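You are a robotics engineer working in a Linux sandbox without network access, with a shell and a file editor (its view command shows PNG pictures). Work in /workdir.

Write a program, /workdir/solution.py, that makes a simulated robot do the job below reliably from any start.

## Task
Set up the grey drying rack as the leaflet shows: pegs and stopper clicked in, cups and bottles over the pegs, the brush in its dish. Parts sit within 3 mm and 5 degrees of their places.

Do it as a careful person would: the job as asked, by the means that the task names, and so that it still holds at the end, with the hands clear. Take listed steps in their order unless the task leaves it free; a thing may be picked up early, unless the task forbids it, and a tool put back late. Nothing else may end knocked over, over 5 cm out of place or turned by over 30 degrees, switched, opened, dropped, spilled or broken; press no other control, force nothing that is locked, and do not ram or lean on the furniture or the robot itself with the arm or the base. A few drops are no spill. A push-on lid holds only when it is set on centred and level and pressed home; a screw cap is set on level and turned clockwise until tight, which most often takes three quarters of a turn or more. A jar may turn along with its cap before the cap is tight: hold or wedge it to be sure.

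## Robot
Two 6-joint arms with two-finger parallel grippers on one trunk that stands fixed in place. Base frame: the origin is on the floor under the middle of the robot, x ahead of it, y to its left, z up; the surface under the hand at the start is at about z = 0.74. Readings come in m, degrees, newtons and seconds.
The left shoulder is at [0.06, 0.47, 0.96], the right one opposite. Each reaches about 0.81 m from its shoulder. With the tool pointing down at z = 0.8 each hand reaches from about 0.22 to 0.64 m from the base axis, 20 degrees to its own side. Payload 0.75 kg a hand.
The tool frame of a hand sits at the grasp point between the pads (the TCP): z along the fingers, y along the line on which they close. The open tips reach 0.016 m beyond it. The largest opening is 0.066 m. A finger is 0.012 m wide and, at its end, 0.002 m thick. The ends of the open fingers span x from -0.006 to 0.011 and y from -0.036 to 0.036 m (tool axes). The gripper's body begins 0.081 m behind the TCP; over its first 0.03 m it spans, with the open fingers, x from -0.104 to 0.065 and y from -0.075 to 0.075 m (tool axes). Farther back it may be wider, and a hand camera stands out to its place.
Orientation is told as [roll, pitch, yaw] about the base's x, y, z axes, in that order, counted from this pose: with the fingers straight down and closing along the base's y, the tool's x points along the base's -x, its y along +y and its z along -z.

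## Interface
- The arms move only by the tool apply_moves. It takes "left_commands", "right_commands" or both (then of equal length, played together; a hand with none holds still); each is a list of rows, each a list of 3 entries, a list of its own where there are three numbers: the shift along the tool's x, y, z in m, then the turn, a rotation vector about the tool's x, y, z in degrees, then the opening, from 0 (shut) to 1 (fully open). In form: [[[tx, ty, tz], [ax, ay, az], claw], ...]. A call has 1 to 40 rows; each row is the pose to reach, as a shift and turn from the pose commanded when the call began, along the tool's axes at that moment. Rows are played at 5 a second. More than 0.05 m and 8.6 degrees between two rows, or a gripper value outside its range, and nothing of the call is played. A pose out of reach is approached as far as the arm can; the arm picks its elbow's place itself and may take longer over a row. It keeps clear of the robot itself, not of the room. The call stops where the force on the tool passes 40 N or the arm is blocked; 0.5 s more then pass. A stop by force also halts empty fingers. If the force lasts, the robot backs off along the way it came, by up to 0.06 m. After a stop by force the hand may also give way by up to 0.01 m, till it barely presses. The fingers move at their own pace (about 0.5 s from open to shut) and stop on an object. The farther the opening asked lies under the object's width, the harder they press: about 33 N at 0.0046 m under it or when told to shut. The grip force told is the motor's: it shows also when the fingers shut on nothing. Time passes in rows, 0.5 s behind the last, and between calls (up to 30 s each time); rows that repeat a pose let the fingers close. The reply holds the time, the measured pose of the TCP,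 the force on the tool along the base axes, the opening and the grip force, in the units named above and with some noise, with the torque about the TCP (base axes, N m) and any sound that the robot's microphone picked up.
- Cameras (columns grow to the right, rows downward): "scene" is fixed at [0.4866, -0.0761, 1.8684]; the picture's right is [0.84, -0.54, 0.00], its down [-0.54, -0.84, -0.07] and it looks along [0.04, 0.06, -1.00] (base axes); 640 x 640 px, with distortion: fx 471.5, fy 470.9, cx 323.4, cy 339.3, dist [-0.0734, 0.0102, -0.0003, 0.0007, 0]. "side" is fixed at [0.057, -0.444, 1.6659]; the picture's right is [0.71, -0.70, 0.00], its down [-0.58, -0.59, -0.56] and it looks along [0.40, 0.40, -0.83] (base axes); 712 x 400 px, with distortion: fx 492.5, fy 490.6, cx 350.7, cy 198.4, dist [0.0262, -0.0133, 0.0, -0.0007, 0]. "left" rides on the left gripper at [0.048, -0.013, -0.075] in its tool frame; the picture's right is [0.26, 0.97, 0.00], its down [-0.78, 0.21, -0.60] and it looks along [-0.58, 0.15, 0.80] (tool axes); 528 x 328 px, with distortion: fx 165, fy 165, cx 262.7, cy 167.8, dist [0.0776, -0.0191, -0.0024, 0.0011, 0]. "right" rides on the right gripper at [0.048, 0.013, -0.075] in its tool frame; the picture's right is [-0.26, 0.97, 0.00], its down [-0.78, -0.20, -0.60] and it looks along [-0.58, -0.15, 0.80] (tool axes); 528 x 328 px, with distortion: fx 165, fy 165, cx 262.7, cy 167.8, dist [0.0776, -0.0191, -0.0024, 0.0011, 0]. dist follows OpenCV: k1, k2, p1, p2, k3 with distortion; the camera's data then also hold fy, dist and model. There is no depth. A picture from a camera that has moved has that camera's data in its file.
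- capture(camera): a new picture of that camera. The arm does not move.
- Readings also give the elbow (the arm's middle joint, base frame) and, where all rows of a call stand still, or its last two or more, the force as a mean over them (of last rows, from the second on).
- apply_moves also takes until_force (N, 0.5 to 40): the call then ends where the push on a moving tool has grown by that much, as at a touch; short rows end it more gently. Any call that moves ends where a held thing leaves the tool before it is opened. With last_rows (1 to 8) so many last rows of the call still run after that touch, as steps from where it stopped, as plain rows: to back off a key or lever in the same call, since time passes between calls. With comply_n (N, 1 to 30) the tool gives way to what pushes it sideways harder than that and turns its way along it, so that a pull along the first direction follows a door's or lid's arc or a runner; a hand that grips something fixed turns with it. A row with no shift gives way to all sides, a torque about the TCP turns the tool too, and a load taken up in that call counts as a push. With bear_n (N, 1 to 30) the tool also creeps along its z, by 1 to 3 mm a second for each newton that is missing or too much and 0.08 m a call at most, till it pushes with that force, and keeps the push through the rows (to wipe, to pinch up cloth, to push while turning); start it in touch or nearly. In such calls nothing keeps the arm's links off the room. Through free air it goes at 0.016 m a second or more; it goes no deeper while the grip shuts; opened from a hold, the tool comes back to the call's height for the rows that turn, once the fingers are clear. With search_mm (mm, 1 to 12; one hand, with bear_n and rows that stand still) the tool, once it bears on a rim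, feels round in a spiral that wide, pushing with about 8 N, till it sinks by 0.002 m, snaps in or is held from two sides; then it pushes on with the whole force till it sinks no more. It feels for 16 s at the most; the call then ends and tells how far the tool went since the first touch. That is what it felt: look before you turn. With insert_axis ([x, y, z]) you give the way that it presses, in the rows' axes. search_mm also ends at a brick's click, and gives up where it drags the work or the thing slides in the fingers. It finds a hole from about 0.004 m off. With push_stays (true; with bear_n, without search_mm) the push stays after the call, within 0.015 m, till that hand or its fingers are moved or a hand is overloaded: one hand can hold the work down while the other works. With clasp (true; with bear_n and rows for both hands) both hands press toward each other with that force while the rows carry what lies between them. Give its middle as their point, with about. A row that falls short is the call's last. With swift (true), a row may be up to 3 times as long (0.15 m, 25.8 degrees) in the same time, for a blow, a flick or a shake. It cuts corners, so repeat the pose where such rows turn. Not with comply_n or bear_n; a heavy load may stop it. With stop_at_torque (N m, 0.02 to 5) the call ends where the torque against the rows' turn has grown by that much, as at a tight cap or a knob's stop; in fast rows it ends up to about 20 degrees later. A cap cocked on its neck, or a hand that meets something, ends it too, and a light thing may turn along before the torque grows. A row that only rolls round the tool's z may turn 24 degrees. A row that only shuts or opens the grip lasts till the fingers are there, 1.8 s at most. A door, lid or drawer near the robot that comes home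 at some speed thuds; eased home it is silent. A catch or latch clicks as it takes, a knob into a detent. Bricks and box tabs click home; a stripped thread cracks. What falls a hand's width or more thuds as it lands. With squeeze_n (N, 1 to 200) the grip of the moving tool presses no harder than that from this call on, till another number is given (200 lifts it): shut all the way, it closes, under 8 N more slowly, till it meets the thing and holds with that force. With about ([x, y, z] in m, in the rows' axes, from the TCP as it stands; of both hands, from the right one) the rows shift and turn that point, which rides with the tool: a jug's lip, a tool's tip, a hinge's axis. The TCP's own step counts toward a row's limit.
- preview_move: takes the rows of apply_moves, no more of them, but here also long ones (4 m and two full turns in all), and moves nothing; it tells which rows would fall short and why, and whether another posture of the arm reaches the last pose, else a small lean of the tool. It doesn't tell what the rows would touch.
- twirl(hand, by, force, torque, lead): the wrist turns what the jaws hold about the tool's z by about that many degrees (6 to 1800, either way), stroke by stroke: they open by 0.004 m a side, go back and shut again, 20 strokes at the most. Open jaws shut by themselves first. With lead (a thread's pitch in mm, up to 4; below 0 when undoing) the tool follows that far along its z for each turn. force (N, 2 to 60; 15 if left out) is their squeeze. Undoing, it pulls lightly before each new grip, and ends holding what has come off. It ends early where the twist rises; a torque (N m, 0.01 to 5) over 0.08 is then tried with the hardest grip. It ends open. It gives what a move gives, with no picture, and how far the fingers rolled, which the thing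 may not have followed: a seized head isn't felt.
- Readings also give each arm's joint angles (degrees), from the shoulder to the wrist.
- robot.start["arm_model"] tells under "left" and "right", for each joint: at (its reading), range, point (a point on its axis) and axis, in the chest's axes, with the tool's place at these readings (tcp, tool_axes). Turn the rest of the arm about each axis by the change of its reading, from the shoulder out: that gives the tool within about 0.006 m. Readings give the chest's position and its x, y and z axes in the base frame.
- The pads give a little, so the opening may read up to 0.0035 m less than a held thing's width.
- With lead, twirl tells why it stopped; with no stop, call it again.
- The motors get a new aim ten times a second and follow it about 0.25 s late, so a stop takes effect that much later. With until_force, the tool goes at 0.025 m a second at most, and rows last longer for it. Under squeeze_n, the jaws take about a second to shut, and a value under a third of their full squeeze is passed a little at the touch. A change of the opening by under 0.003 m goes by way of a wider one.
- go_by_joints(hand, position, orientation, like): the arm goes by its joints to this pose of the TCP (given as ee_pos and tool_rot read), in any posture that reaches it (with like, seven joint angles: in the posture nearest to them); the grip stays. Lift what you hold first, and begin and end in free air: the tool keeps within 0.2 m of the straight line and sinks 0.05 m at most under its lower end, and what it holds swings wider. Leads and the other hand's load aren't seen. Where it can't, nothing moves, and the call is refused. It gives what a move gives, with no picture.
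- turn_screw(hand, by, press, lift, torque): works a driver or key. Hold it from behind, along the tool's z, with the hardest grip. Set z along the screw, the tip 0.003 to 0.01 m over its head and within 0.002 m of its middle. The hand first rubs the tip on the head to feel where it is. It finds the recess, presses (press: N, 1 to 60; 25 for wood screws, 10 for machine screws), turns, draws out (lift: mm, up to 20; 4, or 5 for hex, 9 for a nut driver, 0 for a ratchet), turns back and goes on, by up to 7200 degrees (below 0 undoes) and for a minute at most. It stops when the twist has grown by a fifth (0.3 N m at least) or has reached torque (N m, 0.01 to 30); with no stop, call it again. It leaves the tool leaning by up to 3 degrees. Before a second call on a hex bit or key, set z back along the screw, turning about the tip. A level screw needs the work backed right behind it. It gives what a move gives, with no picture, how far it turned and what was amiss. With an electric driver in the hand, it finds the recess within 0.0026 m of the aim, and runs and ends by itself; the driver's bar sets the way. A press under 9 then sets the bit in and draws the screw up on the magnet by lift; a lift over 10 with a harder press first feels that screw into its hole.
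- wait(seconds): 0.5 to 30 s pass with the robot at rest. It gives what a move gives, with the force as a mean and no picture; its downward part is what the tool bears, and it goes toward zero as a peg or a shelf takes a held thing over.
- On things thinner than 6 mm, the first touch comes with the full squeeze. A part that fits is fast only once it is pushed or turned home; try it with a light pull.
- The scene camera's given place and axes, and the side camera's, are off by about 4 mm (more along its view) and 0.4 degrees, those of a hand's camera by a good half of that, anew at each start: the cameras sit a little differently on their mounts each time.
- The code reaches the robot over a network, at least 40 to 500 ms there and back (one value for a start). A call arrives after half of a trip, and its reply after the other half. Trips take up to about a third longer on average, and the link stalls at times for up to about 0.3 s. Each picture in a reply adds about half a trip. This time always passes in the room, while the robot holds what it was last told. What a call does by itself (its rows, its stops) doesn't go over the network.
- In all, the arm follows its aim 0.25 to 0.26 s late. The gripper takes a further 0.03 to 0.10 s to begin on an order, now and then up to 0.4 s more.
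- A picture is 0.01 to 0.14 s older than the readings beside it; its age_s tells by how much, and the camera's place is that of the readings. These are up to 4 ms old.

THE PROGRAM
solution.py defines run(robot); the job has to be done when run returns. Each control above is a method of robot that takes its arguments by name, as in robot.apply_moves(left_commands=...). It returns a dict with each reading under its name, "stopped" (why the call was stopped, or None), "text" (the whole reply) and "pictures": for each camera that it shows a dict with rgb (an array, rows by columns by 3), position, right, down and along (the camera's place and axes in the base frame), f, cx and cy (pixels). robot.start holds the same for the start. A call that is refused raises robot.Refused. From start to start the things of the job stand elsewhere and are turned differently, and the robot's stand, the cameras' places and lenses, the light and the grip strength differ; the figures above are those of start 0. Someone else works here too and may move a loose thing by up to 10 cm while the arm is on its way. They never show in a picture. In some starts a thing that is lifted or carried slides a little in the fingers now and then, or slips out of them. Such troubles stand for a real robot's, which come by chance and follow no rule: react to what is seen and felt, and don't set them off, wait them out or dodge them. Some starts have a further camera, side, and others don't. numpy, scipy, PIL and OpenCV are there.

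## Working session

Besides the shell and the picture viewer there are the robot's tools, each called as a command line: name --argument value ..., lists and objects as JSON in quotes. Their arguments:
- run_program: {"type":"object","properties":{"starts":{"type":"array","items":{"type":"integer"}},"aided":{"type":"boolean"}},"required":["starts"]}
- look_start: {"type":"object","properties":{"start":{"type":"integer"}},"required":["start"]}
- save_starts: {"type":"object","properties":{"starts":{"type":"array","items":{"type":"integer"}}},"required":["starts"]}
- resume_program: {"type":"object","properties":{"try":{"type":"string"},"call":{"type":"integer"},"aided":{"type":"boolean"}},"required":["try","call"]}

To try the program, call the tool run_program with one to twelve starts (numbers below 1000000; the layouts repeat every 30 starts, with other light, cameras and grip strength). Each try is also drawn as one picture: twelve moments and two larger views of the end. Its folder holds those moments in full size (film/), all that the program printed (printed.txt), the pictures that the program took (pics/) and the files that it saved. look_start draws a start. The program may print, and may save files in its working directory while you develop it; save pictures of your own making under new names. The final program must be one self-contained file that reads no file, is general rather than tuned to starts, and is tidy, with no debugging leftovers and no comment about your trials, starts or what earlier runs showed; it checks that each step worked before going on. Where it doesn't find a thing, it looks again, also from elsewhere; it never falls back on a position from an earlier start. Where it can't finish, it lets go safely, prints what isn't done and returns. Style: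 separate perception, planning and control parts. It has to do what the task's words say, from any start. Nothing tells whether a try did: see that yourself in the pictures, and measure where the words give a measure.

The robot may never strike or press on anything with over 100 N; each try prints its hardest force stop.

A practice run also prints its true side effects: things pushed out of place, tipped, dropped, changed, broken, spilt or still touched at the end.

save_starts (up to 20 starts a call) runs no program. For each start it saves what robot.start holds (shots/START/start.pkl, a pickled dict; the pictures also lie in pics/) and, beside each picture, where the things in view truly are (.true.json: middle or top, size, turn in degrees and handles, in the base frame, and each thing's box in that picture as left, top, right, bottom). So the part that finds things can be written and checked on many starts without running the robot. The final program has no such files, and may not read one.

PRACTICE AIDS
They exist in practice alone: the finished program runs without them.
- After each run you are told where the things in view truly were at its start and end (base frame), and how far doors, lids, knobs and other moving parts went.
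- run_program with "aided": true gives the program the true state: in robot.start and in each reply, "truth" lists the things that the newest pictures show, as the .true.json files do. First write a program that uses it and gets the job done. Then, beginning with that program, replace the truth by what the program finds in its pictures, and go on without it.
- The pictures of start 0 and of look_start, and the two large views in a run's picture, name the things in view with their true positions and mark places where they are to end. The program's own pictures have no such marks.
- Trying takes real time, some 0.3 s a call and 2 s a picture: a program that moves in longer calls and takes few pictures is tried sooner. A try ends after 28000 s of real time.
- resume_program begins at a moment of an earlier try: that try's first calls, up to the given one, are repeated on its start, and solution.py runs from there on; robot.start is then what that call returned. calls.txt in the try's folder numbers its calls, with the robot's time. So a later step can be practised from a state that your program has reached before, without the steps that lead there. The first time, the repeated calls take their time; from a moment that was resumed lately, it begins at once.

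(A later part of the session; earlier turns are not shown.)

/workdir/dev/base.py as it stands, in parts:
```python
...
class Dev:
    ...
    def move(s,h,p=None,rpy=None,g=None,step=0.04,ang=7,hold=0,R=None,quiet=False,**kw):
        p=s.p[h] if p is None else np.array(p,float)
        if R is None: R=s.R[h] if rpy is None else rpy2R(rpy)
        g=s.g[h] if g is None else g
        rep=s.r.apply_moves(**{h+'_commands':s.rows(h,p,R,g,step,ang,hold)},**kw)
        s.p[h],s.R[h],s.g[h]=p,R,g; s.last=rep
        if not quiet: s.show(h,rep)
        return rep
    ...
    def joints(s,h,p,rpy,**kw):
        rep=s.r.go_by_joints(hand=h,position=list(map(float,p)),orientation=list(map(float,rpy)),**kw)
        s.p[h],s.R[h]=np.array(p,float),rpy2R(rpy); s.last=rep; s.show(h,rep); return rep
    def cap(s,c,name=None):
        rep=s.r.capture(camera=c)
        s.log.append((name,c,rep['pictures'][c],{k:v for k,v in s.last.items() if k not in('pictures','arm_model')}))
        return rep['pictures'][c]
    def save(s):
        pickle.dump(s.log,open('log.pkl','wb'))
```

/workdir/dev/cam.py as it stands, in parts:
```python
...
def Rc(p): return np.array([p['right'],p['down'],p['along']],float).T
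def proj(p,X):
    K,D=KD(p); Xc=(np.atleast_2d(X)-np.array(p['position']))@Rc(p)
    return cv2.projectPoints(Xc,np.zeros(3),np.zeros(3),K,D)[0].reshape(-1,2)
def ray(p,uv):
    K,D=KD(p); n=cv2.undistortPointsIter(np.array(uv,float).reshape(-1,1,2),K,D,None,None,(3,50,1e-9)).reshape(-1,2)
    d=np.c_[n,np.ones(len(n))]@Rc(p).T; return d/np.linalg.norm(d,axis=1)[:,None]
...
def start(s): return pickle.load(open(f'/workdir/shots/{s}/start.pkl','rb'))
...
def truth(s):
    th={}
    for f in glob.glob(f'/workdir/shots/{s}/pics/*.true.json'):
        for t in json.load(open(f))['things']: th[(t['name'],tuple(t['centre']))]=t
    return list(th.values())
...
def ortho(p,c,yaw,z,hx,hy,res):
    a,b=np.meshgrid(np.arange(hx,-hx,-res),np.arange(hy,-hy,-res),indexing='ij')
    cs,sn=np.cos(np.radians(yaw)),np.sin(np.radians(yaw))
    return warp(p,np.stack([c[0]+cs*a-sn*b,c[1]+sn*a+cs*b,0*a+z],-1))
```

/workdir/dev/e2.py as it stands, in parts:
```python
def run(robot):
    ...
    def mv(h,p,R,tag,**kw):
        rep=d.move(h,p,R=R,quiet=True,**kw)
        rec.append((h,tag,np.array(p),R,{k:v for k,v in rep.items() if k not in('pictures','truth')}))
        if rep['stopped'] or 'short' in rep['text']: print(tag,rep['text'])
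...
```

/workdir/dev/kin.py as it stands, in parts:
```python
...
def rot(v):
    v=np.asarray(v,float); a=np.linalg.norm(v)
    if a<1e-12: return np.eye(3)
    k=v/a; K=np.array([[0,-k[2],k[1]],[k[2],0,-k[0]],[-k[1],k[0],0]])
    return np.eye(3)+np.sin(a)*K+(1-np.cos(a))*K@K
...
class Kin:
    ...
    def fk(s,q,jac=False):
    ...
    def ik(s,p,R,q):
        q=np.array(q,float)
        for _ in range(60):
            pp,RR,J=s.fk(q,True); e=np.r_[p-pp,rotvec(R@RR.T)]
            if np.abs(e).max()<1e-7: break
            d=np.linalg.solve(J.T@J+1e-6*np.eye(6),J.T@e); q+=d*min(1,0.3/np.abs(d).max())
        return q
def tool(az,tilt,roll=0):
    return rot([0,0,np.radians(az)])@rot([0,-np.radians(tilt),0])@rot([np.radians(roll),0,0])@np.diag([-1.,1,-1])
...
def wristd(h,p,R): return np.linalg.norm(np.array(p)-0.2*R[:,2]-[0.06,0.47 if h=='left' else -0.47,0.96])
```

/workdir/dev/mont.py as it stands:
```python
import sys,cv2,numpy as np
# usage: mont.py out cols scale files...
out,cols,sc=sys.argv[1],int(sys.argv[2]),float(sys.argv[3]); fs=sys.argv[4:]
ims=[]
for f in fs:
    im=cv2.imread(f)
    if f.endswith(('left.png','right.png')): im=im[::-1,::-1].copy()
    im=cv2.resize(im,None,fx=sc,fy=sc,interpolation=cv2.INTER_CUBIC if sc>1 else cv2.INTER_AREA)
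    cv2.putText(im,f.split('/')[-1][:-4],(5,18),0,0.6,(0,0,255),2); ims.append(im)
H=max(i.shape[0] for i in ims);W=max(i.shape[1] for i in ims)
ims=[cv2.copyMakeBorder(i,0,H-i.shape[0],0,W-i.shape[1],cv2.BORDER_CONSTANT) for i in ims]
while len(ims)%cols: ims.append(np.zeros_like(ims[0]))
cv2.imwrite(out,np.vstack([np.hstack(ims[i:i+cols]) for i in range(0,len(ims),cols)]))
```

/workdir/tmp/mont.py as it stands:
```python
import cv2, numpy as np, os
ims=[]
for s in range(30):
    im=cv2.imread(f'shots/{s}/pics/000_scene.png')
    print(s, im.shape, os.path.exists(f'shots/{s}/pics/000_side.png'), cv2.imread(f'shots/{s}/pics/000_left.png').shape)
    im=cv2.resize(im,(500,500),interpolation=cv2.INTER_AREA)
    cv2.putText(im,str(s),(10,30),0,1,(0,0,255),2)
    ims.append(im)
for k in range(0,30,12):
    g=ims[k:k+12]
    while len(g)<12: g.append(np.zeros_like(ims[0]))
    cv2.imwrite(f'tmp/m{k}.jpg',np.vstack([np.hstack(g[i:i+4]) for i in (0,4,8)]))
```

```bash
cd /workdir; cat > tmp/pnp.py <<'E'
import sys; sys.path.insert(0,'dev')
from cam import *; from kin import *
from scipy.optimize import least_squares
np.set_printoptions(precision=2,suppress=True,linewidth=200)
ST=np.array([[-.0845,.122],[-.0845,.0395],[-.0845,-.043],[-.002,.122],[-.002,.0395],[-.002,-.043],[.082,.1165],[.082,.016]])
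def blobs(p):
    g=p['rgb'].astype(np.float32).min(2); g=cv2.GaussianBlur(g,(0,0),0.8)
    bg=cv2.morphologyEx(g,cv2.MORPH_OPEN,cv2.getStructuringElement(cv2.MORPH_ELLIPSE,(35,35)))
    m=((g-bg)>40).astype(np.uint8); n,l,st,c=cv2.connectedComponentsWithStats(m); out=[]
    for i in range(1,n):
        x,y,w,h,a=st[i]
        if a<8 or a>900 or a<0.55*w*h or max(w,h)>2.2*min(w,h) or x==0 or y==0 or x+w==g.shape[1] or y+h==g.shape[0]: continue
        ring=(cv2.dilate((l==i).astype(np.uint8),np.ones((9,9)))>0)&~(cv2.dilate((l==i).astype(np.uint8),np.ones((5,5)))>0)
        r=p['rgb'][ring].astype(float)
        if np.percentile(r.sum(1),90)>400 or np.percentile(r.sum(1),10)<70: continue
        out.append(c[i])
    return np.array(out).reshape(-1,2)
def moved(p,x):
    q=dict(p); R=rot(x[3:])@Rc(p); q['position']=np.array(p['position'])+x[:3]; q['right'],q['down'],q['along']=R.T; return q
if __name__=='__main__':
  data=[]
  for s in (0,1,2):
    log=pickle.load(open(f'runs/004_start{s}/log.pkl','rb')); t=[t for t in truth(s) if 'rack' in t['name']][0]
    X=np.c_[ST,0*ST[:,0]]@rot([0,0,np.radians(t['yaw']+90)]).T+[t['centre'][0],t['centre'][1],0.762]
    for name,c,p,rep in log:
        if c=='scene': continue
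        B=blobs(p); 
        if len(B)<4: continue
        db=ray(p,B); dx=X-p['position']; dx/=np.linalg.norm(dx,axis=1)[:,None]; best=(-1,)
        for i in range(8):
            for j in range(len(B)):
                v=np.cross(db[j],dx[i])
                if np.linalg.norm(v)>0.17 or db[j]@dx[i]<0: continue
                D=np.linalg.norm((db@rot(v).T)[None]-dx[:,None],axis=2); sc=np.exp(-(D.min(1)/0.06)**2).sum()
                if sc>best[0]: best=(sc,D)
        if best[0]<0: continue
        D=best[1]; I=np.where(D.min(1)<0.1)[0]; J=D.argmin(1)[I]
        if len(I)<5: continue
        r=least_squares(lambda x:(proj(moved(p,x),X[I])-B[J]).ravel(),np.zeros(6))
        rms=np.sqrt((r.fun**2).mean())
        if rms>1.5: continue
        q=moved(p,r.x); tcp=np.array(rep[c+'_ee_pos']); tt=q['position']+rot(r.x[3:])@(tcp-p['position'])
        data.append((s,c,name,p,rep,I,B[J],r.x))
        if s==0 and c=='left' or (s==1 and c=='right'): print(s,c,name,len(I),'%.2f'%rms,'dtcp',(tt-tcp)*1000,'drot(tool)',np.degrees(r.x[3:])@(np.diag([1,1,1.])@Rot.from_euler('xyz',rep[c+'_tool_rot'],degrees=True).as_matrix()),'q',np.array(rep[c+'_joint angles'])[[0,1,3,4,5,6]])
  pickle.dump(data,open('tmp/pnp.pkl','wb')); print(len(data))
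E
python3 tmp/pnp.py
```

```text
0 left 1 7 0.34 dtcp [-3.5   2.9  -4.91] drot(tool) [-0.58 -0.95  3.79] q [42.3 30.1 91.9 -0.6 48.6  2.2]
0 left 2 7 0.24 dtcp [-3.88  3.31 -5.51] drot(tool) [-1.92 -0.65  3.13] q [46.1 35.8 77.2 -0.5 67.1 14.7]
0 left 3 7 0.21 dtcp [-3.85  2.73 -3.25] drot(tool) [-1.08 -0.63  2.9 ] q [46.2 48.2 56.4 -1.5 66.3  8. ]
0 left 10 5 0.43 dtcp [-1.31  2.18 -4.5 ] drot(tool) [ 0.24 -0.44  3.41] q [51.1 42.4 71.5 -2.  35.2  3.4]
0 left 13 6 0.49 dtcp [-3.55  3.25 -5.57] drot(tool) [-0.11 -0.74  3.33] q [55.6 43.6 72.6 -9.8 41.  21.3]
0 left 22 6 0.26 dtcp [-1.88  1.62 -3.17] drot(tool) [-1.56  0.68  3.15] q [50.6 46.9 53.8 -3.4 66.  13.8]
0 left 26 6 0.20 dtcp [-5.29  3.15 -5.59] drot(tool) [-1.32 -0.82  3.49] q [46.4 27.  96.3 -1.4 56.3 25. ]
0 left 31 6 0.09 dtcp [-4.09  3.05 -6.1 ] drot(tool) [ 0.03 -0.89  3.49] q [53.6 25.  94.5 -8.1 36.5 15.9]
0 left 32 7 0.22 dtcp [-3.64  2.92 -3.8 ] drot(tool) [-1.21 -0.63  3.16] q [46.  39.  65.9 -3.7 59.1 12.3]
0 left 33 5 0.11 dtcp [-4.3   1.73 -5.46] drot(tool) [0.03 0.46 3.5 ] q [ 61.2  34.6  86.  -14.1  48.7  46.5]
0 left 34 5 0.32 dtcp [-1.73  2.2  -7.31] drot(tool) [-0.27  0.44  3.32] q [ 55.5  52.7  50.9 -18.6  53.5  40.1]
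0 left 36 5 0.39 dtcp [-1.6   2.2  -7.21] drot(tool) [-0.32  0.43  3.23] q [ 55.8  55.2  46.7 -18.6  55.3  39.7]
0 left 38 5 0.32 dtcp [-2.09  2.95 -6.1 ] drot(tool) [-0.71  0.08  3.36] q [ 55.3  55.3  46.5 -18.3  55.3  38.9]
0 left 40 5 0.35 dtcp [-1.84  2.5  -6.8 ] drot(tool) [-0.48 -0.04  3.29] q [ 55.3  55.8  46.2 -18.2  55.   38.9]
0 left 41 5 0.08 dtcp [-4.06  2.35 -3.35] drot(tool) [-1.09 -0.58  2.98] q [44.3 47.1 54.8 -2.9 68.1 13. ]
0 left 42 5 0.34 dtcp [-5.17  2.83 -8.06] drot(tool) [ 0.16 -0.46  3.29] q [ 64.3  37.6  79.1 -19.7  43.   41.9]
0 left 43 7 0.56 dtcp [-4.2   3.95 -6.81] drot(tool) [-1.73 -1.52  3.65] q [43.1 32.8 80.3 -2.6 59.4 13.8]
0 left 44 6 0.27 dtcp [-3.11  3.25 -3.  ] drot(tool) [-2.01 -0.56  2.89] q [46.6 49.9 54.6 -0.3 71.3  2.1]
0 left 46 6 0.22 dtcp [-3.14  2.9  -3.17] drot(tool) [-1.84 -0.48  2.96] q [46.6 50.1 53.9 -0.2 71.9  2.1]
0 left 48 6 0.62 dtcp [-3.79  2.77 -2.91] drot(tool) [-1.8  -0.35  2.64] q [47.4 50.5 53.  -0.2 72.4  2.6]
0 left 52 6 0.14 dtcp [-4.53  2.47 -8.26] drot(tool) [-0.7  -0.18  3.14] q [61.5 34.5 78.4 -9.3 58.8 41.4]
1 right 112 6 0.12 dtcp [ 1.59  6.49 -2.23] drot(tool) [-2.02 -2.91  3.76] q [49.7 21.5 98.4 -2.2 57.4 24.6]
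1 right 114 5 0.05 dtcp [-6.22 13.52  1.04] drot(tool) [ 0.13 -3.55  4.68] q [ 62.3  25.   99.4 -30.3  40.7  64.8]
1 right 116 5 0.09 dtcp [-5.32 12.19  1.34] drot(tool) [ 0.65 -3.39  4.68] q [ 62.5  24.6 100.  -30.5  40.7  65.4]
1 right 118 5 0.06 dtcp [-5.77 12.57  1.51] drot(tool) [ 0.61 -3.38  4.6 ] q [ 62.9  23.9 101.2 -30.9  40.3  66.2]
1 right 120 5 0.11 dtcp [-4.54 12.02  0.77] drot(tool) [ 0.7  -3.65  4.71] q [ 63.3  23.8 100.8 -30.6  41.4  66.1]
1 right 121 7 0.22 dtcp [-3.88 11.17  2.21] drot(tool) [-0.49 -3.02  4.68] q [ 53.7  26.2  91.1 -18.   38.1  34.4]
1 right 122 5 0.15 dtcp [-2.57  9.26 -0.34] drot(tool) [-2.78 -2.59  3.57] q [59.7 37.4 73.  -3.  62.5 17.9]
1 right 123 5 0.10 dtcp [ 2.12  6.1  -1.24] drot(tool) [-3.46 -2.48  3.72] q [44.1 30.8 84.4 -0.7 64.4 13.4]
1 right 131 5 0.23 dtcp [-4.15 10.92 -0.53] drot(tool) [-3.02 -2.93  4.25] q [60.4 43.4 66.1 -7.  57.6 24.2]
1 right 132 8 0.29 dtcp [-6.18 13.55  3.03] drot(tool) [-0.93 -3.56  4.47] q [ 58.6  43.3  66.2 -22.2  46.9  43.4]
1 right 133 6 0.12 dtcp [-1.8   9.1  -0.95] drot(tool) [-2.65 -3.36  3.63] q [54.  51.  53.4 -4.9 64.4 22.1]
1 right 134 7 0.17 dtcp [ 0.94  7.55 -3.53] drot(tool) [-3.78 -2.53  2.88] q [48.2 55.6 45.5 -0.1 78.3  5.9]
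1 right 136 7 0.21 dtcp [ 0.99  7.65 -3.01] drot(tool) [-3.71 -2.2   2.81] q [48.  55.7 44.7 -0.1 79.1  5.5]
1 right 138 7 0.16 dtcp [ 1.08  7.43 -1.95] drot(tool) [-3.7  -2.01  2.83] q [48.1 56.7 43.1 -0.1 79.6  5.5]
1 right 140 7 0.12 dtcp [ 0.75  7.47 -2.84] drot(tool) [-3.95 -2.41  2.68] q [48.3 57.6 42.2 -0.1 81.   5.8]
1 right 141 7 0.09 dtcp [ 2.42  6.12 -3.16] drot(tool) [-2.75 -2.1   3.88] q [44.8 26.4 89.7 -0.2 59.1  1.3]
1 right 142 8 0.21 dtcp [-0.66  8.27 -1.46] drot(tool) [-2.6  -2.06  4.19] q [48.2 34.9 80.5  0.  52.   0.7]
1 right 143 5 0.20 dtcp [-0.59  6.39  0.02] drot(tool) [-1.48 -3.    4.05] q [49.3 29.5 90.  -5.2 53.5 28.4]
1 right 151 5 0.26 dtcp [ 2.22  6.14 -0.73] drot(tool) [-2.36 -1.87  3.  ] q [43.8 48.5 52.6 -0.8 73.3  4.6]
1 right 154 8 0.35 dtcp [-4.86 12.8   3.57] drot(tool) [-0.79 -2.63  4.82] q [ 52.2  44.   69.3 -16.4  38.1  28.9]
1 right 156 7 0.36 dtcp [-4.65 12.98  3.64] drot(tool) [-0.8  -2.52  4.88] q [ 52.2  44.1  68.9 -16.3  38.5  28.9]
1 right 158 7 0.33 dtcp [-5.29 13.3   4.39] drot(tool) [-1.3  -2.51  4.8 ] q [ 52.6  44.9  65.6 -15.9  40.9  28.5]
1 right 160 7 0.43 dtcp [-4.8  12.71  4.  ] drot(tool) [-1.02 -2.67  4.58] q [ 52.8  45.   65.5 -15.9  40.9  28.5]
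1 right 161 5 0.29 dtcp [-5.54 12.79  3.17] drot(tool) [-0.86 -2.99  4.83] q [ 59.2  44.9  71.2 -20.6  43.2  44. ]
1 right 162 5 0.22 dtcp [-3.29 10.71 -0.79] drot(tool) [-2.7  -2.93  3.87] q [63.8 45.2 63.  -5.7 61.2 24.3]
142
```

```bash
cd /workdir; cat > tmp/cal.py <<'E'
import sys; sys.path.insert(0,'dev'); sys.path.insert(0,'tmp')
from pnp import *
data=pickle.load(open('tmp/pnp.pkl','rb'))
def rpy2R(rpy): return Rot.from_euler('xyz',rpy,degrees=True).as_matrix()@np.diag([-1.,1,-1])
for s in (0,1,2):
  st=start(s); t=[t for t in truth(s) if 'rack' in t['name']][0]
  X=np.c_[ST,0*ST[:,0]]@rot([0,0,np.radians(t['yaw']+90)]).T+[t['centre'][0],t['centre'][1],0.762]
  for h in('left','right'):
    K=Kin(st,h); D=[]
    for ss,c,name,p,rep,I,B,x in data:
        if ss!=s or c!=h: continue
        tp,tR=np.array(rep[h+'_ee_pos']),rpy2R(rep[h+'_tool_rot'])
        q=K.ik(tp,tR,np.radians(rep[h+'_joint angles'])[K.idx])
        _,_,J=K.fk(q,True); tau=J.T@np.r_[0,0,-1,np.cross(-0.1*tR[:,2],[0,0,-1])]
        D.append((q,tR.T@(p['position']-tp),tR.T@Rc(p),p,I,B,tau))
    def res(x,mode):
        out=[]
        for q,cp,cR,p,I,B,tau in D:
            dq=x[:6]*0.03
            if mode>0: dq=dq+x[12:18]*tau*np.array([0,.02,.04,.2,.2,0])
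            if mode>1: dq=dq+x[18:24]*np.tanh(tau/0.003)*np.array([0,0,0,.01,.01,0])+x[24:30]*0.02*(q-K.q0)
            tp,tR=K.fk(q+dq); pp=dict(p); pp['position']=tp+tR@(cp+x[6:9]*0.002); pp['right'],pp['down'],pp['along']=(tR@rot(x[9:12]*0.005)@cR).T
            out.append((proj(pp,X[I])-B).ravel())
        return np.r_[np.concatenate(out),x*0.5]
    for mode in (0,1,2):
        r=least_squares(res,np.zeros(30),args=(mode,),loss='soft_l1'); f=r.fun[:-30]
        print(s,h,len(D),mode,'rms %.2f'%np.sqrt((f**2).mean()),'off',np.degrees(r.x[:6]*.03),'cam',r.x[6:9]*2,np.degrees(r.x[9:12]*.005),r.x[[13,14,15,16]] if mode else '',r.x[21:23] if mode>1 else '',r.x[24:] if mode>1 else '')
E
python3 tmp/cal.py
```

```text
0 left 21 0 rms 0.66 off [-0.46 -0.31  0.56  1.83 -0.45  1.85] cam [4.85 0.49 3.88] [-0.42 -0.57 -0.06]   
0 left 21 1 rms 0.65 off [-0.46 -0.08  0.47  1.93 -0.61  1.86] cam [4.58 0.54 1.75] [-0.49 -0.47 -0.06] [-0.03  0.15 -0.7  -0.52]  
0 left 21 2 rms 0.52 off [-0.83 -0.29  1.61  2.07 -0.75  1.74] cam [ 2.68 -1.51  4.53] [-0.33 -0.84 -0.02] [-0.98 -0.32 -0.02 -0.07] [ 0.16 -0.04] [ 1.01  0.07 -0.47  0.05 -0.35  0.53]
0 right 24 0 rms 0.46 off [-0.3  -0.1   0.14  0.91  0.41  1.94] cam [-2.03 -2.09  1.33] [-0.19 -0.47  0.08]   
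0 right 24 1 rms 0.45 off [-0.19  0.1   0.4   0.81  0.58  2.05] cam [-1.52 -3.05  1.61] [-0.27 -0.49  0.09] [-0.08 -0.88  0.08  0.43]  
0 right 24 2 rms 0.42 off [-0.31 -0.2  -0.01  0.95  0.77  2.1 ] cam [-1.6  -2.53  1.02] [-0.25 -0.47  0.08] [-0.02 -0.03  0.01  0.35] [-0.14 -0.  ] [0.37 0.43 0.43 0.21 0.33 0.15]
1 left 31 0 rms 0.48 off [ 0.26 -0.2   0.47 -1.29 -0.07  0.02] cam [ 0.32 -2.68  3.5 ] [-0.76 -0.37  0.04]   
1 left 31 1 rms 0.47 off [ 0.26 -0.25  0.4  -1.36  0.01  0.02] cam [ 0.17 -2.9   4.64] [-0.72 -0.44  0.04] [-0.15  0.22  0.55  0.23]  
1 left 31 2 rms 0.46 off [ 0.22 -0.3   0.62 -1.34 -0.06  0.17] cam [ 0.12 -3.22  3.67] [-0.73 -0.42  0.04] [ 0.09 -0.02  0.54  0.35] [0.11 0.07] [ 0.12 -0.04  0.05  0.44  0.22  0.28]
1 right 25 0 rms 0.39 off [ 1.53 -0.17  0.34 -3.51 -1.7  -0.61] cam [-0.42  1.07  2.61] [ 0.35 -0.25 -0.04]   
1 right 25 1 rms 0.38 off [ 1.53  0.12  0.86 -3.49 -1.63 -0.61] cam [-0.02  0.81  0.92] [ 0.32 -0.33 -0.03] [ 0.08 -1.24 -0.26  0.08]  
1 right 25 2 rms 0.32 off [ 1.46  0.42  0.91 -3.45 -1.77 -0.65] cam [-1.19  1.87  1.6 ] [ 0.4  -0.54 -0.05] [-0.96 -0.63  0.18  0.06] [0.14 0.09] [ 0.43  0.07 -0.19  0.15 -0.06  0.04]
2 left 22 0 rms 0.85 off [ 0.26 -0.98  1.06  1.2  -2.81 -0.47] cam [ 7.96 -0.22  4.48] [-0.24 -0.79  0.03]   
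2 left 22 1 rms 0.66 off [ 0.23 -1.61  1.09  1.26 -3.84 -0.54] cam [ 4.86 -1.06 -0.52] [-0.41 -0.27  0.05] [ 0.89  1.69 -0.53 -1.83]  
2 left 22 2 rms 0.47 off [ 0.23  0.32  2.38  1.43 -3.48 -0.32] cam [ 4.8  -0.67  2.59] [-0.22 -0.78  0.02] [-3.   -0.36  0.78  0.58] [-0.17 -0.05] [ 0.97  0.26 -0.69  0.44  0.24  0.52]
2 right 19 0 rms 0.70 off [-0.59 -0.11 -0.12  1.15  0.38  1.5 ] cam [-1.5   3.23  1.31] [-0.02  0.14 -0.  ]   
2 right 19 1 rms 0.70 off [-0.59  0.02  0.08  1.2   0.36  1.48] cam [-1.23  3.09  0.37] [ 0.03  0.15 -0.  ] [ 0.03 -0.47 -0.33 -0.04]  
2 right 19 2 rms 0.61 off [-0.69  0.58  0.18  1.23  0.53  1.34] cam [-1.76  4.48  0.78] [ 0.02 -0.11 -0.02] [-1.49 -0.24  0.4   0.49] [0.1  0.16] [ 0.39  0.41  0.04  0.2   0.33 -0.13]
```

```bash
cd /workdir; cat > tmp/a.py <<'E'
import sys; sys.path.insert(0,'dev')
from cam import *
ims=[]
for s in range(30):
    p=start(s)['pictures']['scene']
    im=ortho(p,[0.35,0],0,0.74,0.3,0.65,0.004)[...,::-1].copy()
    for x in(0.2,0.3): cv2.line(im,(0,int((0.65-x)/0.004)),(20,int((0.65-x)/0.004)),(0,0,255))
    cv2.putText(im,'%d cx=%.2f'%(s,p['position'][0]),(5,15),0,0.5,(0,0,255),1); ims.append(im)
cv2.imwrite('tmp/a.jpg',np.vstack([np.hstack(ims[i:i+5]) for i in range(0,30,5)]))
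E
python3 tmp/a.py; python3 dev/mont.py tmp/b.jpg 2 1.2 shots/4/pics/000_side.png shots/6/pics/000_side.png shots/13/pics/000_side.png shots/20/pics/000_side.png
```

```text
(no output)
```

View /workdir/tmp/a.jpg

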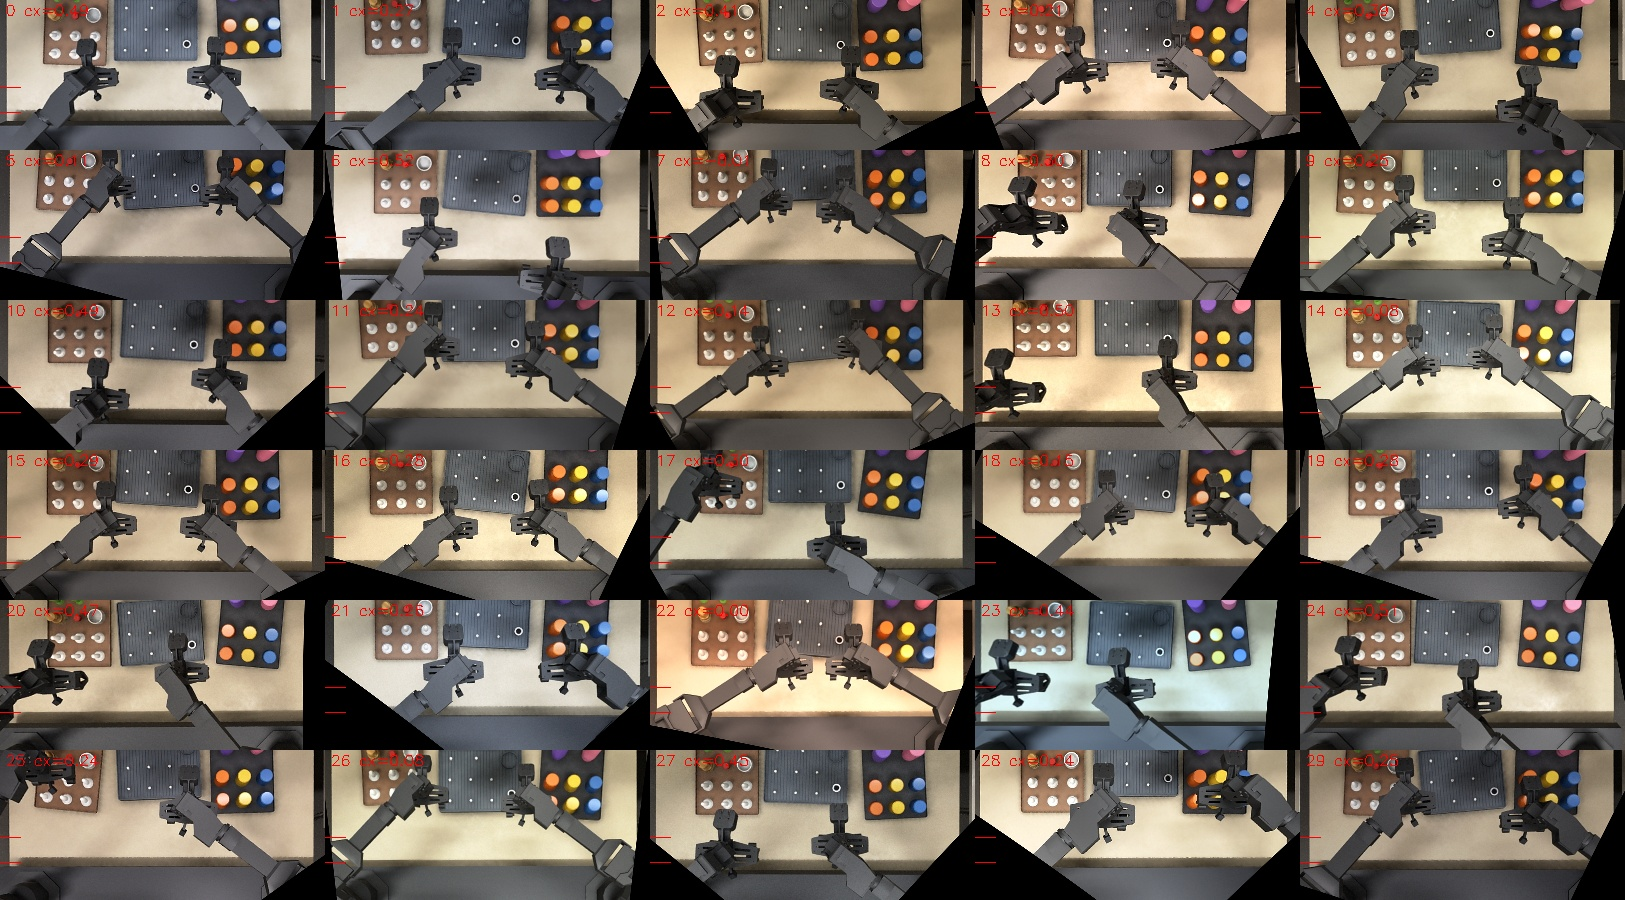

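View /workdir/tmp/b.jpg

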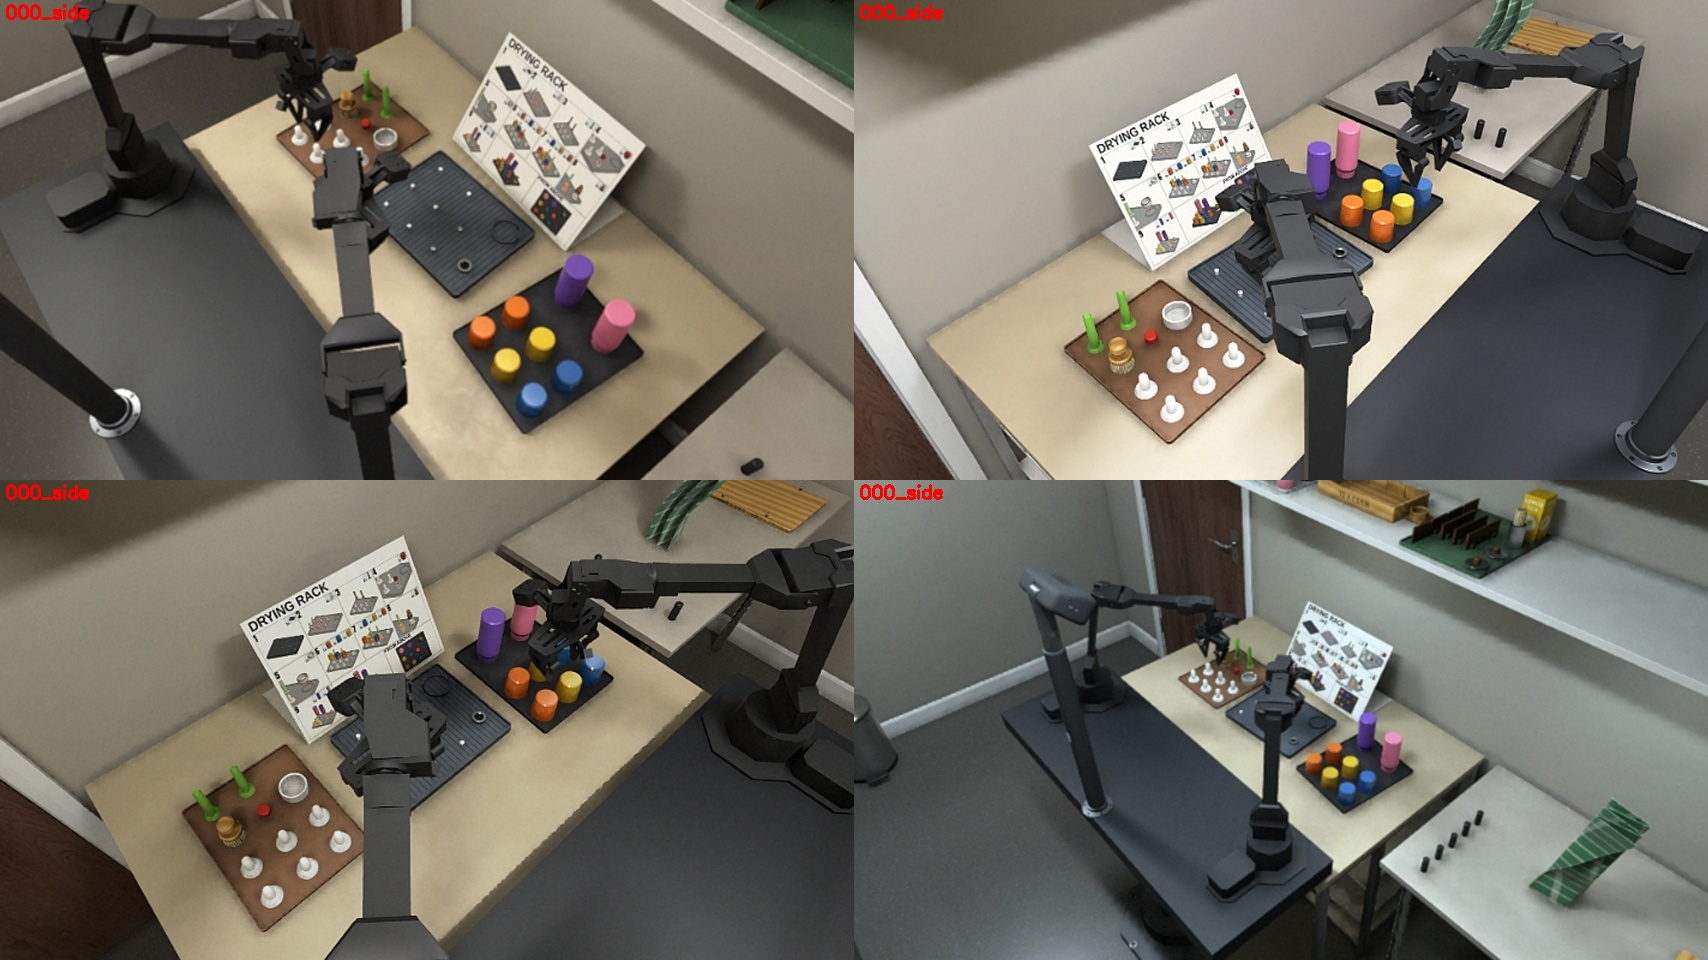

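```bash
cd /workdir; cat > dev/e4.py <<'E'
def run(robot):
    d=Dev(robot)
    T=robot.start['truth']
    def pos(n): return np.array([t['centre'] for t in T if n in t['name']][0])
    def mv(h,p,az,tilt,name=None,g=None):
        R=tool(az,tilt); assert wristd(h,p,R)<0.595,(p,wristd(h,p,R))
        rep=d.move(h,p,R=R,quiet=True,hold=2,g=g)
        if rep['stopped'] or 'short' in rep['text']: print(rep['text'])
        if name: d.cap(h,name)
    d.joints('right',[0.25,-0.42,1.0],[0,0,0]); d.joints('left',[0.25,0.42,1.0],[0,0,0])
    d.cap('scene','scene')
    rk=pos('rack'); dish=pos('dish'); pur=pos('purple'); pink=pos('pink')
    for h,sg in(('left',1),('right',-1)):
        mv(h,[0.3,0.3*sg,0.95],0,0)
        for g in (1,0.8,0.6,0.4,0.2,0.0): mv(h,[0.25,0.3*sg,0.90],0,-10,'finger',g=g)
        mv(h,[0.3,0.2*sg,0.95],0,0,g=1)
        for p,az,t in (([0.42,0.06,0.88],0,0),([0.45,0.1,0.86],-40,5),([0.40,0.05,0.84],0,30),([0.48,0.05,0.86],-45,35),([0.45,0.0,0.83],-20,20),([0.47,0.13,0.85],-70,20),([0.40,-0.05,0.85],-5,25),([0.52,0.03,0.81],-45,35)):
            p=[p[0]+min(0,rk[0]-0.53),p[1]*sg,p[2]]
            mv(h,p,az*sg,t,'cal')
        mv(h,[0.45,0.1*sg,0.92],0,20)
        if h=='left':
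            x,y=dish[:2]
            mv(h,[x-0.2,y+0.08,0.90],0,10,'tray')
            mv(h,[x-0.2,y+0.08,0.81],0,35,'peg')
            mv(h,[x-0.19,y+0.08,0.785],0,35,'peg')
            mv(h,[x-0.19,y+0.08,0.85],0,20,'peg')
            mv(h,[x-0.06,y+0.08,0.86],-10,30,'tray')
            mv(h,[x-0.0,y+0.07,0.84],-10,30,'green')
            mv(h,[x+0.01,y+0.07,0.815],0,30,'green')
            mv(h,[x+0.02,y+0.07,0.88],0,30,'green')
            mv(h,[x-0.04,y+0.135,0.85],0,30,'brush')
            mv(h,[x-0.04,y+0.135,0.825],0,30,'brush')
            mv(h,[x-0.04,y+0.135,0.87],0,30)
            mv(h,[x-0.02,y+0.0,0.83],-20,30,'dish')
            mv(h,[x-0.03,y+0.07,0.82],-10,20,'stopper')
            mv(h,[x-0.03,y+0.07,0.9],-10,20)
        else:
            x,y=pur[:2]
            mv(h,[x-0.26,y-0.06,0.90],0,10,'tray')
            mv(h,[x-0.27,y-0.06,0.82],0,35,'cup')
            mv(h,[x-0.27,y-0.06,0.79],0,35,'cup')
            mv(h,[x-0.25,y-0.06,0.87],0,20,'cup')
            mv(h,[x-0.09,y-0.0,0.88],10,45,'bottle')
            mv(h,[x-0.06,y-0.06,0.85],0,45,'bottle')
            mv(h,[x-0.06,y-0.06,0.92],0,35,'bottle')
        mv(h,[0.25,0.42*sg,1.0],0,0)
    d.save()
E
cat dev/base.py dev/kin.py dev/e4.py > solution.py
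```

```text
(no output)
```

run_program --starts '[2,8]' --aided true

```text
start 2: the program ran to its end; ended at 126 s after 107 calls; force stops 0; side effects: none; picture: runs/006_start2/film.png
truly, at the start (base frame, m): grey drying rack middle [0.531, 0.006, 0.753], turned -91.0 degrees; yellow espresso cup middle [0.42, -0.316, 0.772], turned -87.0 degrees; blue espresso cup middle [0.425, -0.399, 0.772], turned -87.0 degrees; orange espresso cup middle [0.415, -0.234, 0.772], turned -87.0 degrees; orange espresso cup middle [0.501, -0.229, 0.772], turned -87.0 degrees; yellow espresso cup middle [0.506, -0.311, 0.772], turned -87.0 degrees; blue espresso cup middle [0.51, -0.394, 0.772], turned -87.0 degrees; pink drinking bottle middle [0.631, -0.364, 0.814], turned -87.0 degrees; purple drinking bottle middle [0.624, -0.244, 0.814], turned -87.0 degrees; white brush dish middle [0.594, 0.256, 0.756], turned -86.0 degrees; round pot brush middle [0.578, 0.401, 0.777], turned -86.0 degrees; short white peg middle [0.428, 0.397, 0.766], turned -86.0 degrees; short white peg middle [0.433, 0.32, 0.766], turned -86.0 degrees; short white peg middle [0.439, 0.242, 0.766], turned -86.0 degrees; short white peg middle [0.499, 0.403, 0.766], turned -86.0 degrees; short white peg middle [0.505, 0.325, 0.766], turned -86.0 degrees
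truly, at the end (base frame, m): grey drying rack middle [0.531, 0.006, 0.753], turned -91.0 degrees; yellow espresso cup middle [0.42, -0.316, 0.772], turned -87.0 degrees; blue espresso cup middle [0.425, -0.399, 0.772], turned -87.0 degrees; orange espresso cup middle [0.415, -0.234, 0.772], turned -87.0 degrees; orange espresso cup middle [0.501, -0.229, 0.772], turned -87.0 degrees; yellow espresso cup middle [0.506, -0.311, 0.772], turned -87.0 degrees; blue espresso cup middle [0.51, -0.394, 0.772], turned -87.0 degrees; pink drinking bottle middle [0.631, -0.364, 0.814], turned -87.0 degrees; purple drinking bottle middle [0.624, -0.244, 0.814], turned -87.0 degrees; white brush dish middle [0.594, 0.256, 0.756], turned -86.0 degrees; round pot brush middle [0.578, 0.401, 0.777], turned -86.0 degrees; short white peg middle [0.428, 0.397, 0.766], turned -86.0 degrees; short white peg middle [0.433, 0.32, 0.766], turned -86.0 degrees; short white peg middle [0.439, 0.242, 0.766], turned -86.0 degrees; short white peg middle [0.499, 0.403, 0.766], turned -86.0 degrees; short white peg middle [0.505, 0.325, 0.766], turned -86.0 degrees
2.0 right cmd [ 0.25 -0.42  1.  ] [0. 0. 0.] got [0.2498, -0.4197, 0.9979] [-0.1, 0.7, 0.3] F [6.7, 2.4, 3.7] gap 0.0659 0.0 stop None []
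3.9 left cmd [0.25 0.42 1.  ] [0. 0. 0.] got [0.2496, 0.4192, 0.9974] [0.0, 0.9, -0.2] F [5.6, -2.0, 2.9] gap 0.0659 0.1 stop None []

start 8: the program ran to its end; ended at 113 s after 107 calls; force stops 0; side effects: none; picture: runs/006_start8/film.png
truly, at the start (base frame, m): grey drying rack middle [0.54, 0.015, 0.753], turned -91.0 degrees; yellow espresso cup middle [0.43, -0.344, 0.772], turned -94.0 degrees; blue espresso cup middle [0.425, -0.427, 0.772], turned -94.0 degrees; orange espresso cup middle [0.435, -0.261, 0.772], turned -94.0 degrees; orange espresso cup middle [0.521, -0.267, 0.772], turned -94.0 degrees; yellow espresso cup middle [0.516, -0.349, 0.772], turned -94.0 degrees; blue espresso cup middle [0.51, -0.432, 0.772], turned -94.0 degrees; pink drinking bottle middle [0.634, -0.417, 0.814], turned -94.0 degrees; purple drinking bottle middle [0.641, -0.297, 0.814], turned -94.0 degrees; white brush dish middle [0.59, 0.257, 0.756], turned -90.0 degrees; round pot brush middle [0.585, 0.402, 0.777], turned -90.0 degrees; short white peg middle [0.435, 0.41, 0.766], turned -90.0 degrees; short white peg middle [0.435, 0.332, 0.766], turned -90.0 degrees; short white peg middle [0.435, 0.254, 0.766], turned -90.0 degrees; short white peg middle [0.507, 0.41, 0.766], turned -90.0 degrees; short white peg middle [0.507, 0.332, 0.766], turned -90.0 degrees
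truly, at the end (base frame, m): grey drying rack middle [0.54, 0.015, 0.753], turned -91.0 degrees; yellow espresso cup middle [0.43, -0.344, 0.772], turned -94.0 degrees; blue espresso cup middle [0.425, -0.427, 0.772], turned -94.0 degrees; orange espresso cup middle [0.435, -0.261, 0.772], turned -94.0 degrees; orange espresso cup middle [0.521, -0.267, 0.772], turned -94.0 degrees; yellow espresso cup middle [0.516, -0.349, 0.772], turned -94.0 degrees; blue espresso cup middle [0.51, -0.432, 0.772], turned -94.0 degrees; pink drinking bottle middle [0.634, -0.417, 0.814], turned -94.0 degrees; purple drinking bottle middle [0.641, -0.297, 0.814], turned -94.0 degrees; white brush dish middle [0.59, 0.257, 0.756], turned -90.0 degrees; round pot brush middle [0.585, 0.402, 0.777], turned -90.0 degrees; short white peg middle [0.435, 0.41, 0.766], turned -90.0 degrees; short white peg middle [0.435, 0.332, 0.766], turned -90.0 degrees; short white peg middle [0.435, 0.254, 0.766], turned -90.0 degrees; short white peg middle [0.507, 0.41, 0.766], turned -90.0 degrees; short white peg middle [0.507, 0.332, 0.766], turned -90.0 degrees
1.7 right cmd [ 0.25 -0.42  1.  ] [0. 0. 0.] got [0.2499, -0.4195, 0.9979] [-0.2, 0.8, 0.1] F [6.4, 1.9, 4.0] gap 0.066 0.1 stop None []
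3.5 left cmd [0.25 0.42 1.  ] [0. 0. 0.] got [0.2499, 0.4203, 0.9982] [0.1, 0.8, -0.2] F [7.5, -2.4, 3.9] gap 0.066 0.1 stop None []
```

```bash
cd /workdir; cat > tmp/a.py <<'E'
import pickle,cv2,numpy as np
log=pickle.load(open('runs/006_start8/log.pkl','rb'))
sel=[i for i,l in enumerate(log) if l[0] in('peg','green','brush','dish','stopper','cup','bottle')]
print([(i,log[i][0]) for i in sel])
ims=[]
for i in sel:
    im=log[i][2]['rgb'][::-1,::-1,::-1].copy(); cv2.putText(im,str(i),(5,18),0,0.6,(0,0,255),2); ims.append(im)
cv2.imwrite('tmp/a.png',np.vstack([np.hstack(ims[i:i+3]) for i in range(0,15,3)]))
E
python3 tmp/a.py
```

```text
[(16, 'peg'), (17, 'peg'), (18, 'peg'), (20, 'green'), (21, 'green'), (22, 'green'), (23, 'brush'), (24, 'brush'), (25, 'dish'), (26, 'stopper'), (42, 'cup'), (43, 'cup'), (44, 'cup'), (45, 'bottle'), (46, 'bottle'), (47, 'bottle')]
```

View /workdir/tmp/a.png

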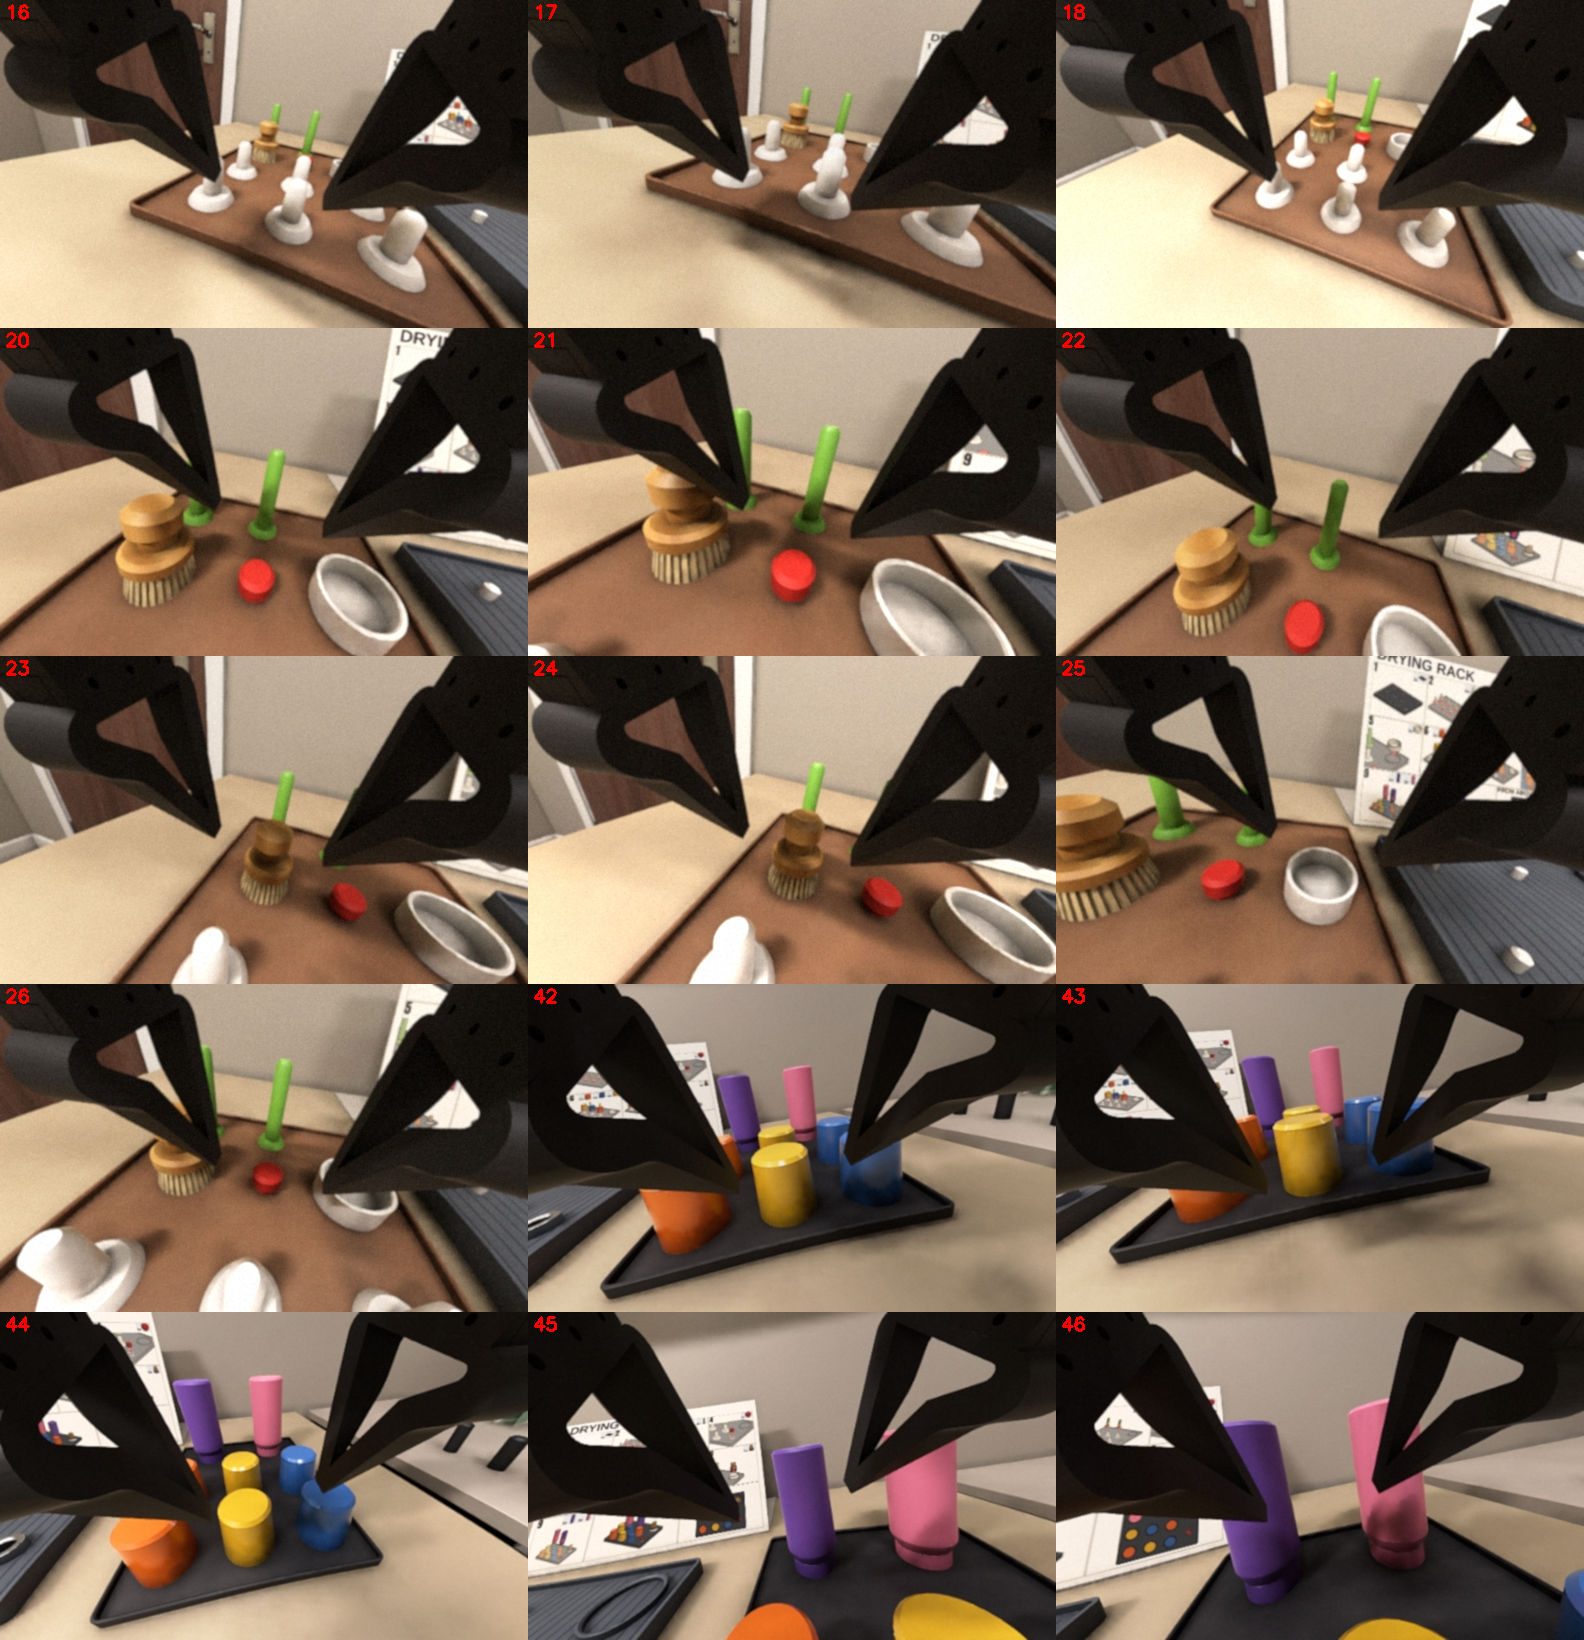

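```bash
cd /workdir; cat > tmp/a.py <<'E'
import pickle,cv2,numpy as np
log=pickle.load(open('runs/006_start8/log.pkl','rb'))
ims=[]
for i in (1,3,6):
    print(log[i][3]['left_finger_gap'])
    im=log[i][2]['rgb'][...,::-1].astype(float); im=(255*(im/255)**0.5).astype(np.uint8)
    im=cv2.resize(im,None,fx=2,fy=2,interpolation=cv2.INTER_CUBIC)
    for x in range(0,528,50): cv2.line(im,(2*x,0),(2*x,8),(0,0,255)); cv2.putText(im,str(x),(2*x,20),0,0.4,(0,0,255))
    for y in range(0,328,50): cv2.line(im,(0,2*y),(8,2*y),(0,0,255)); cv2.putText(im,str(y),(10,2*y+4),0,0.4,(0,0,255))
    ims.append(im)
cv2.imwrite('tmp/a.jpg',np.vstack(ims))
print([l[3]['left_finger_gap'] for l in log[1:7]])
E
python3 tmp/a.py
```

```text
0.066
0.04
0.0
[0.066, 0.0528, 0.04, 0.026, 0.0128, 0.0]
```

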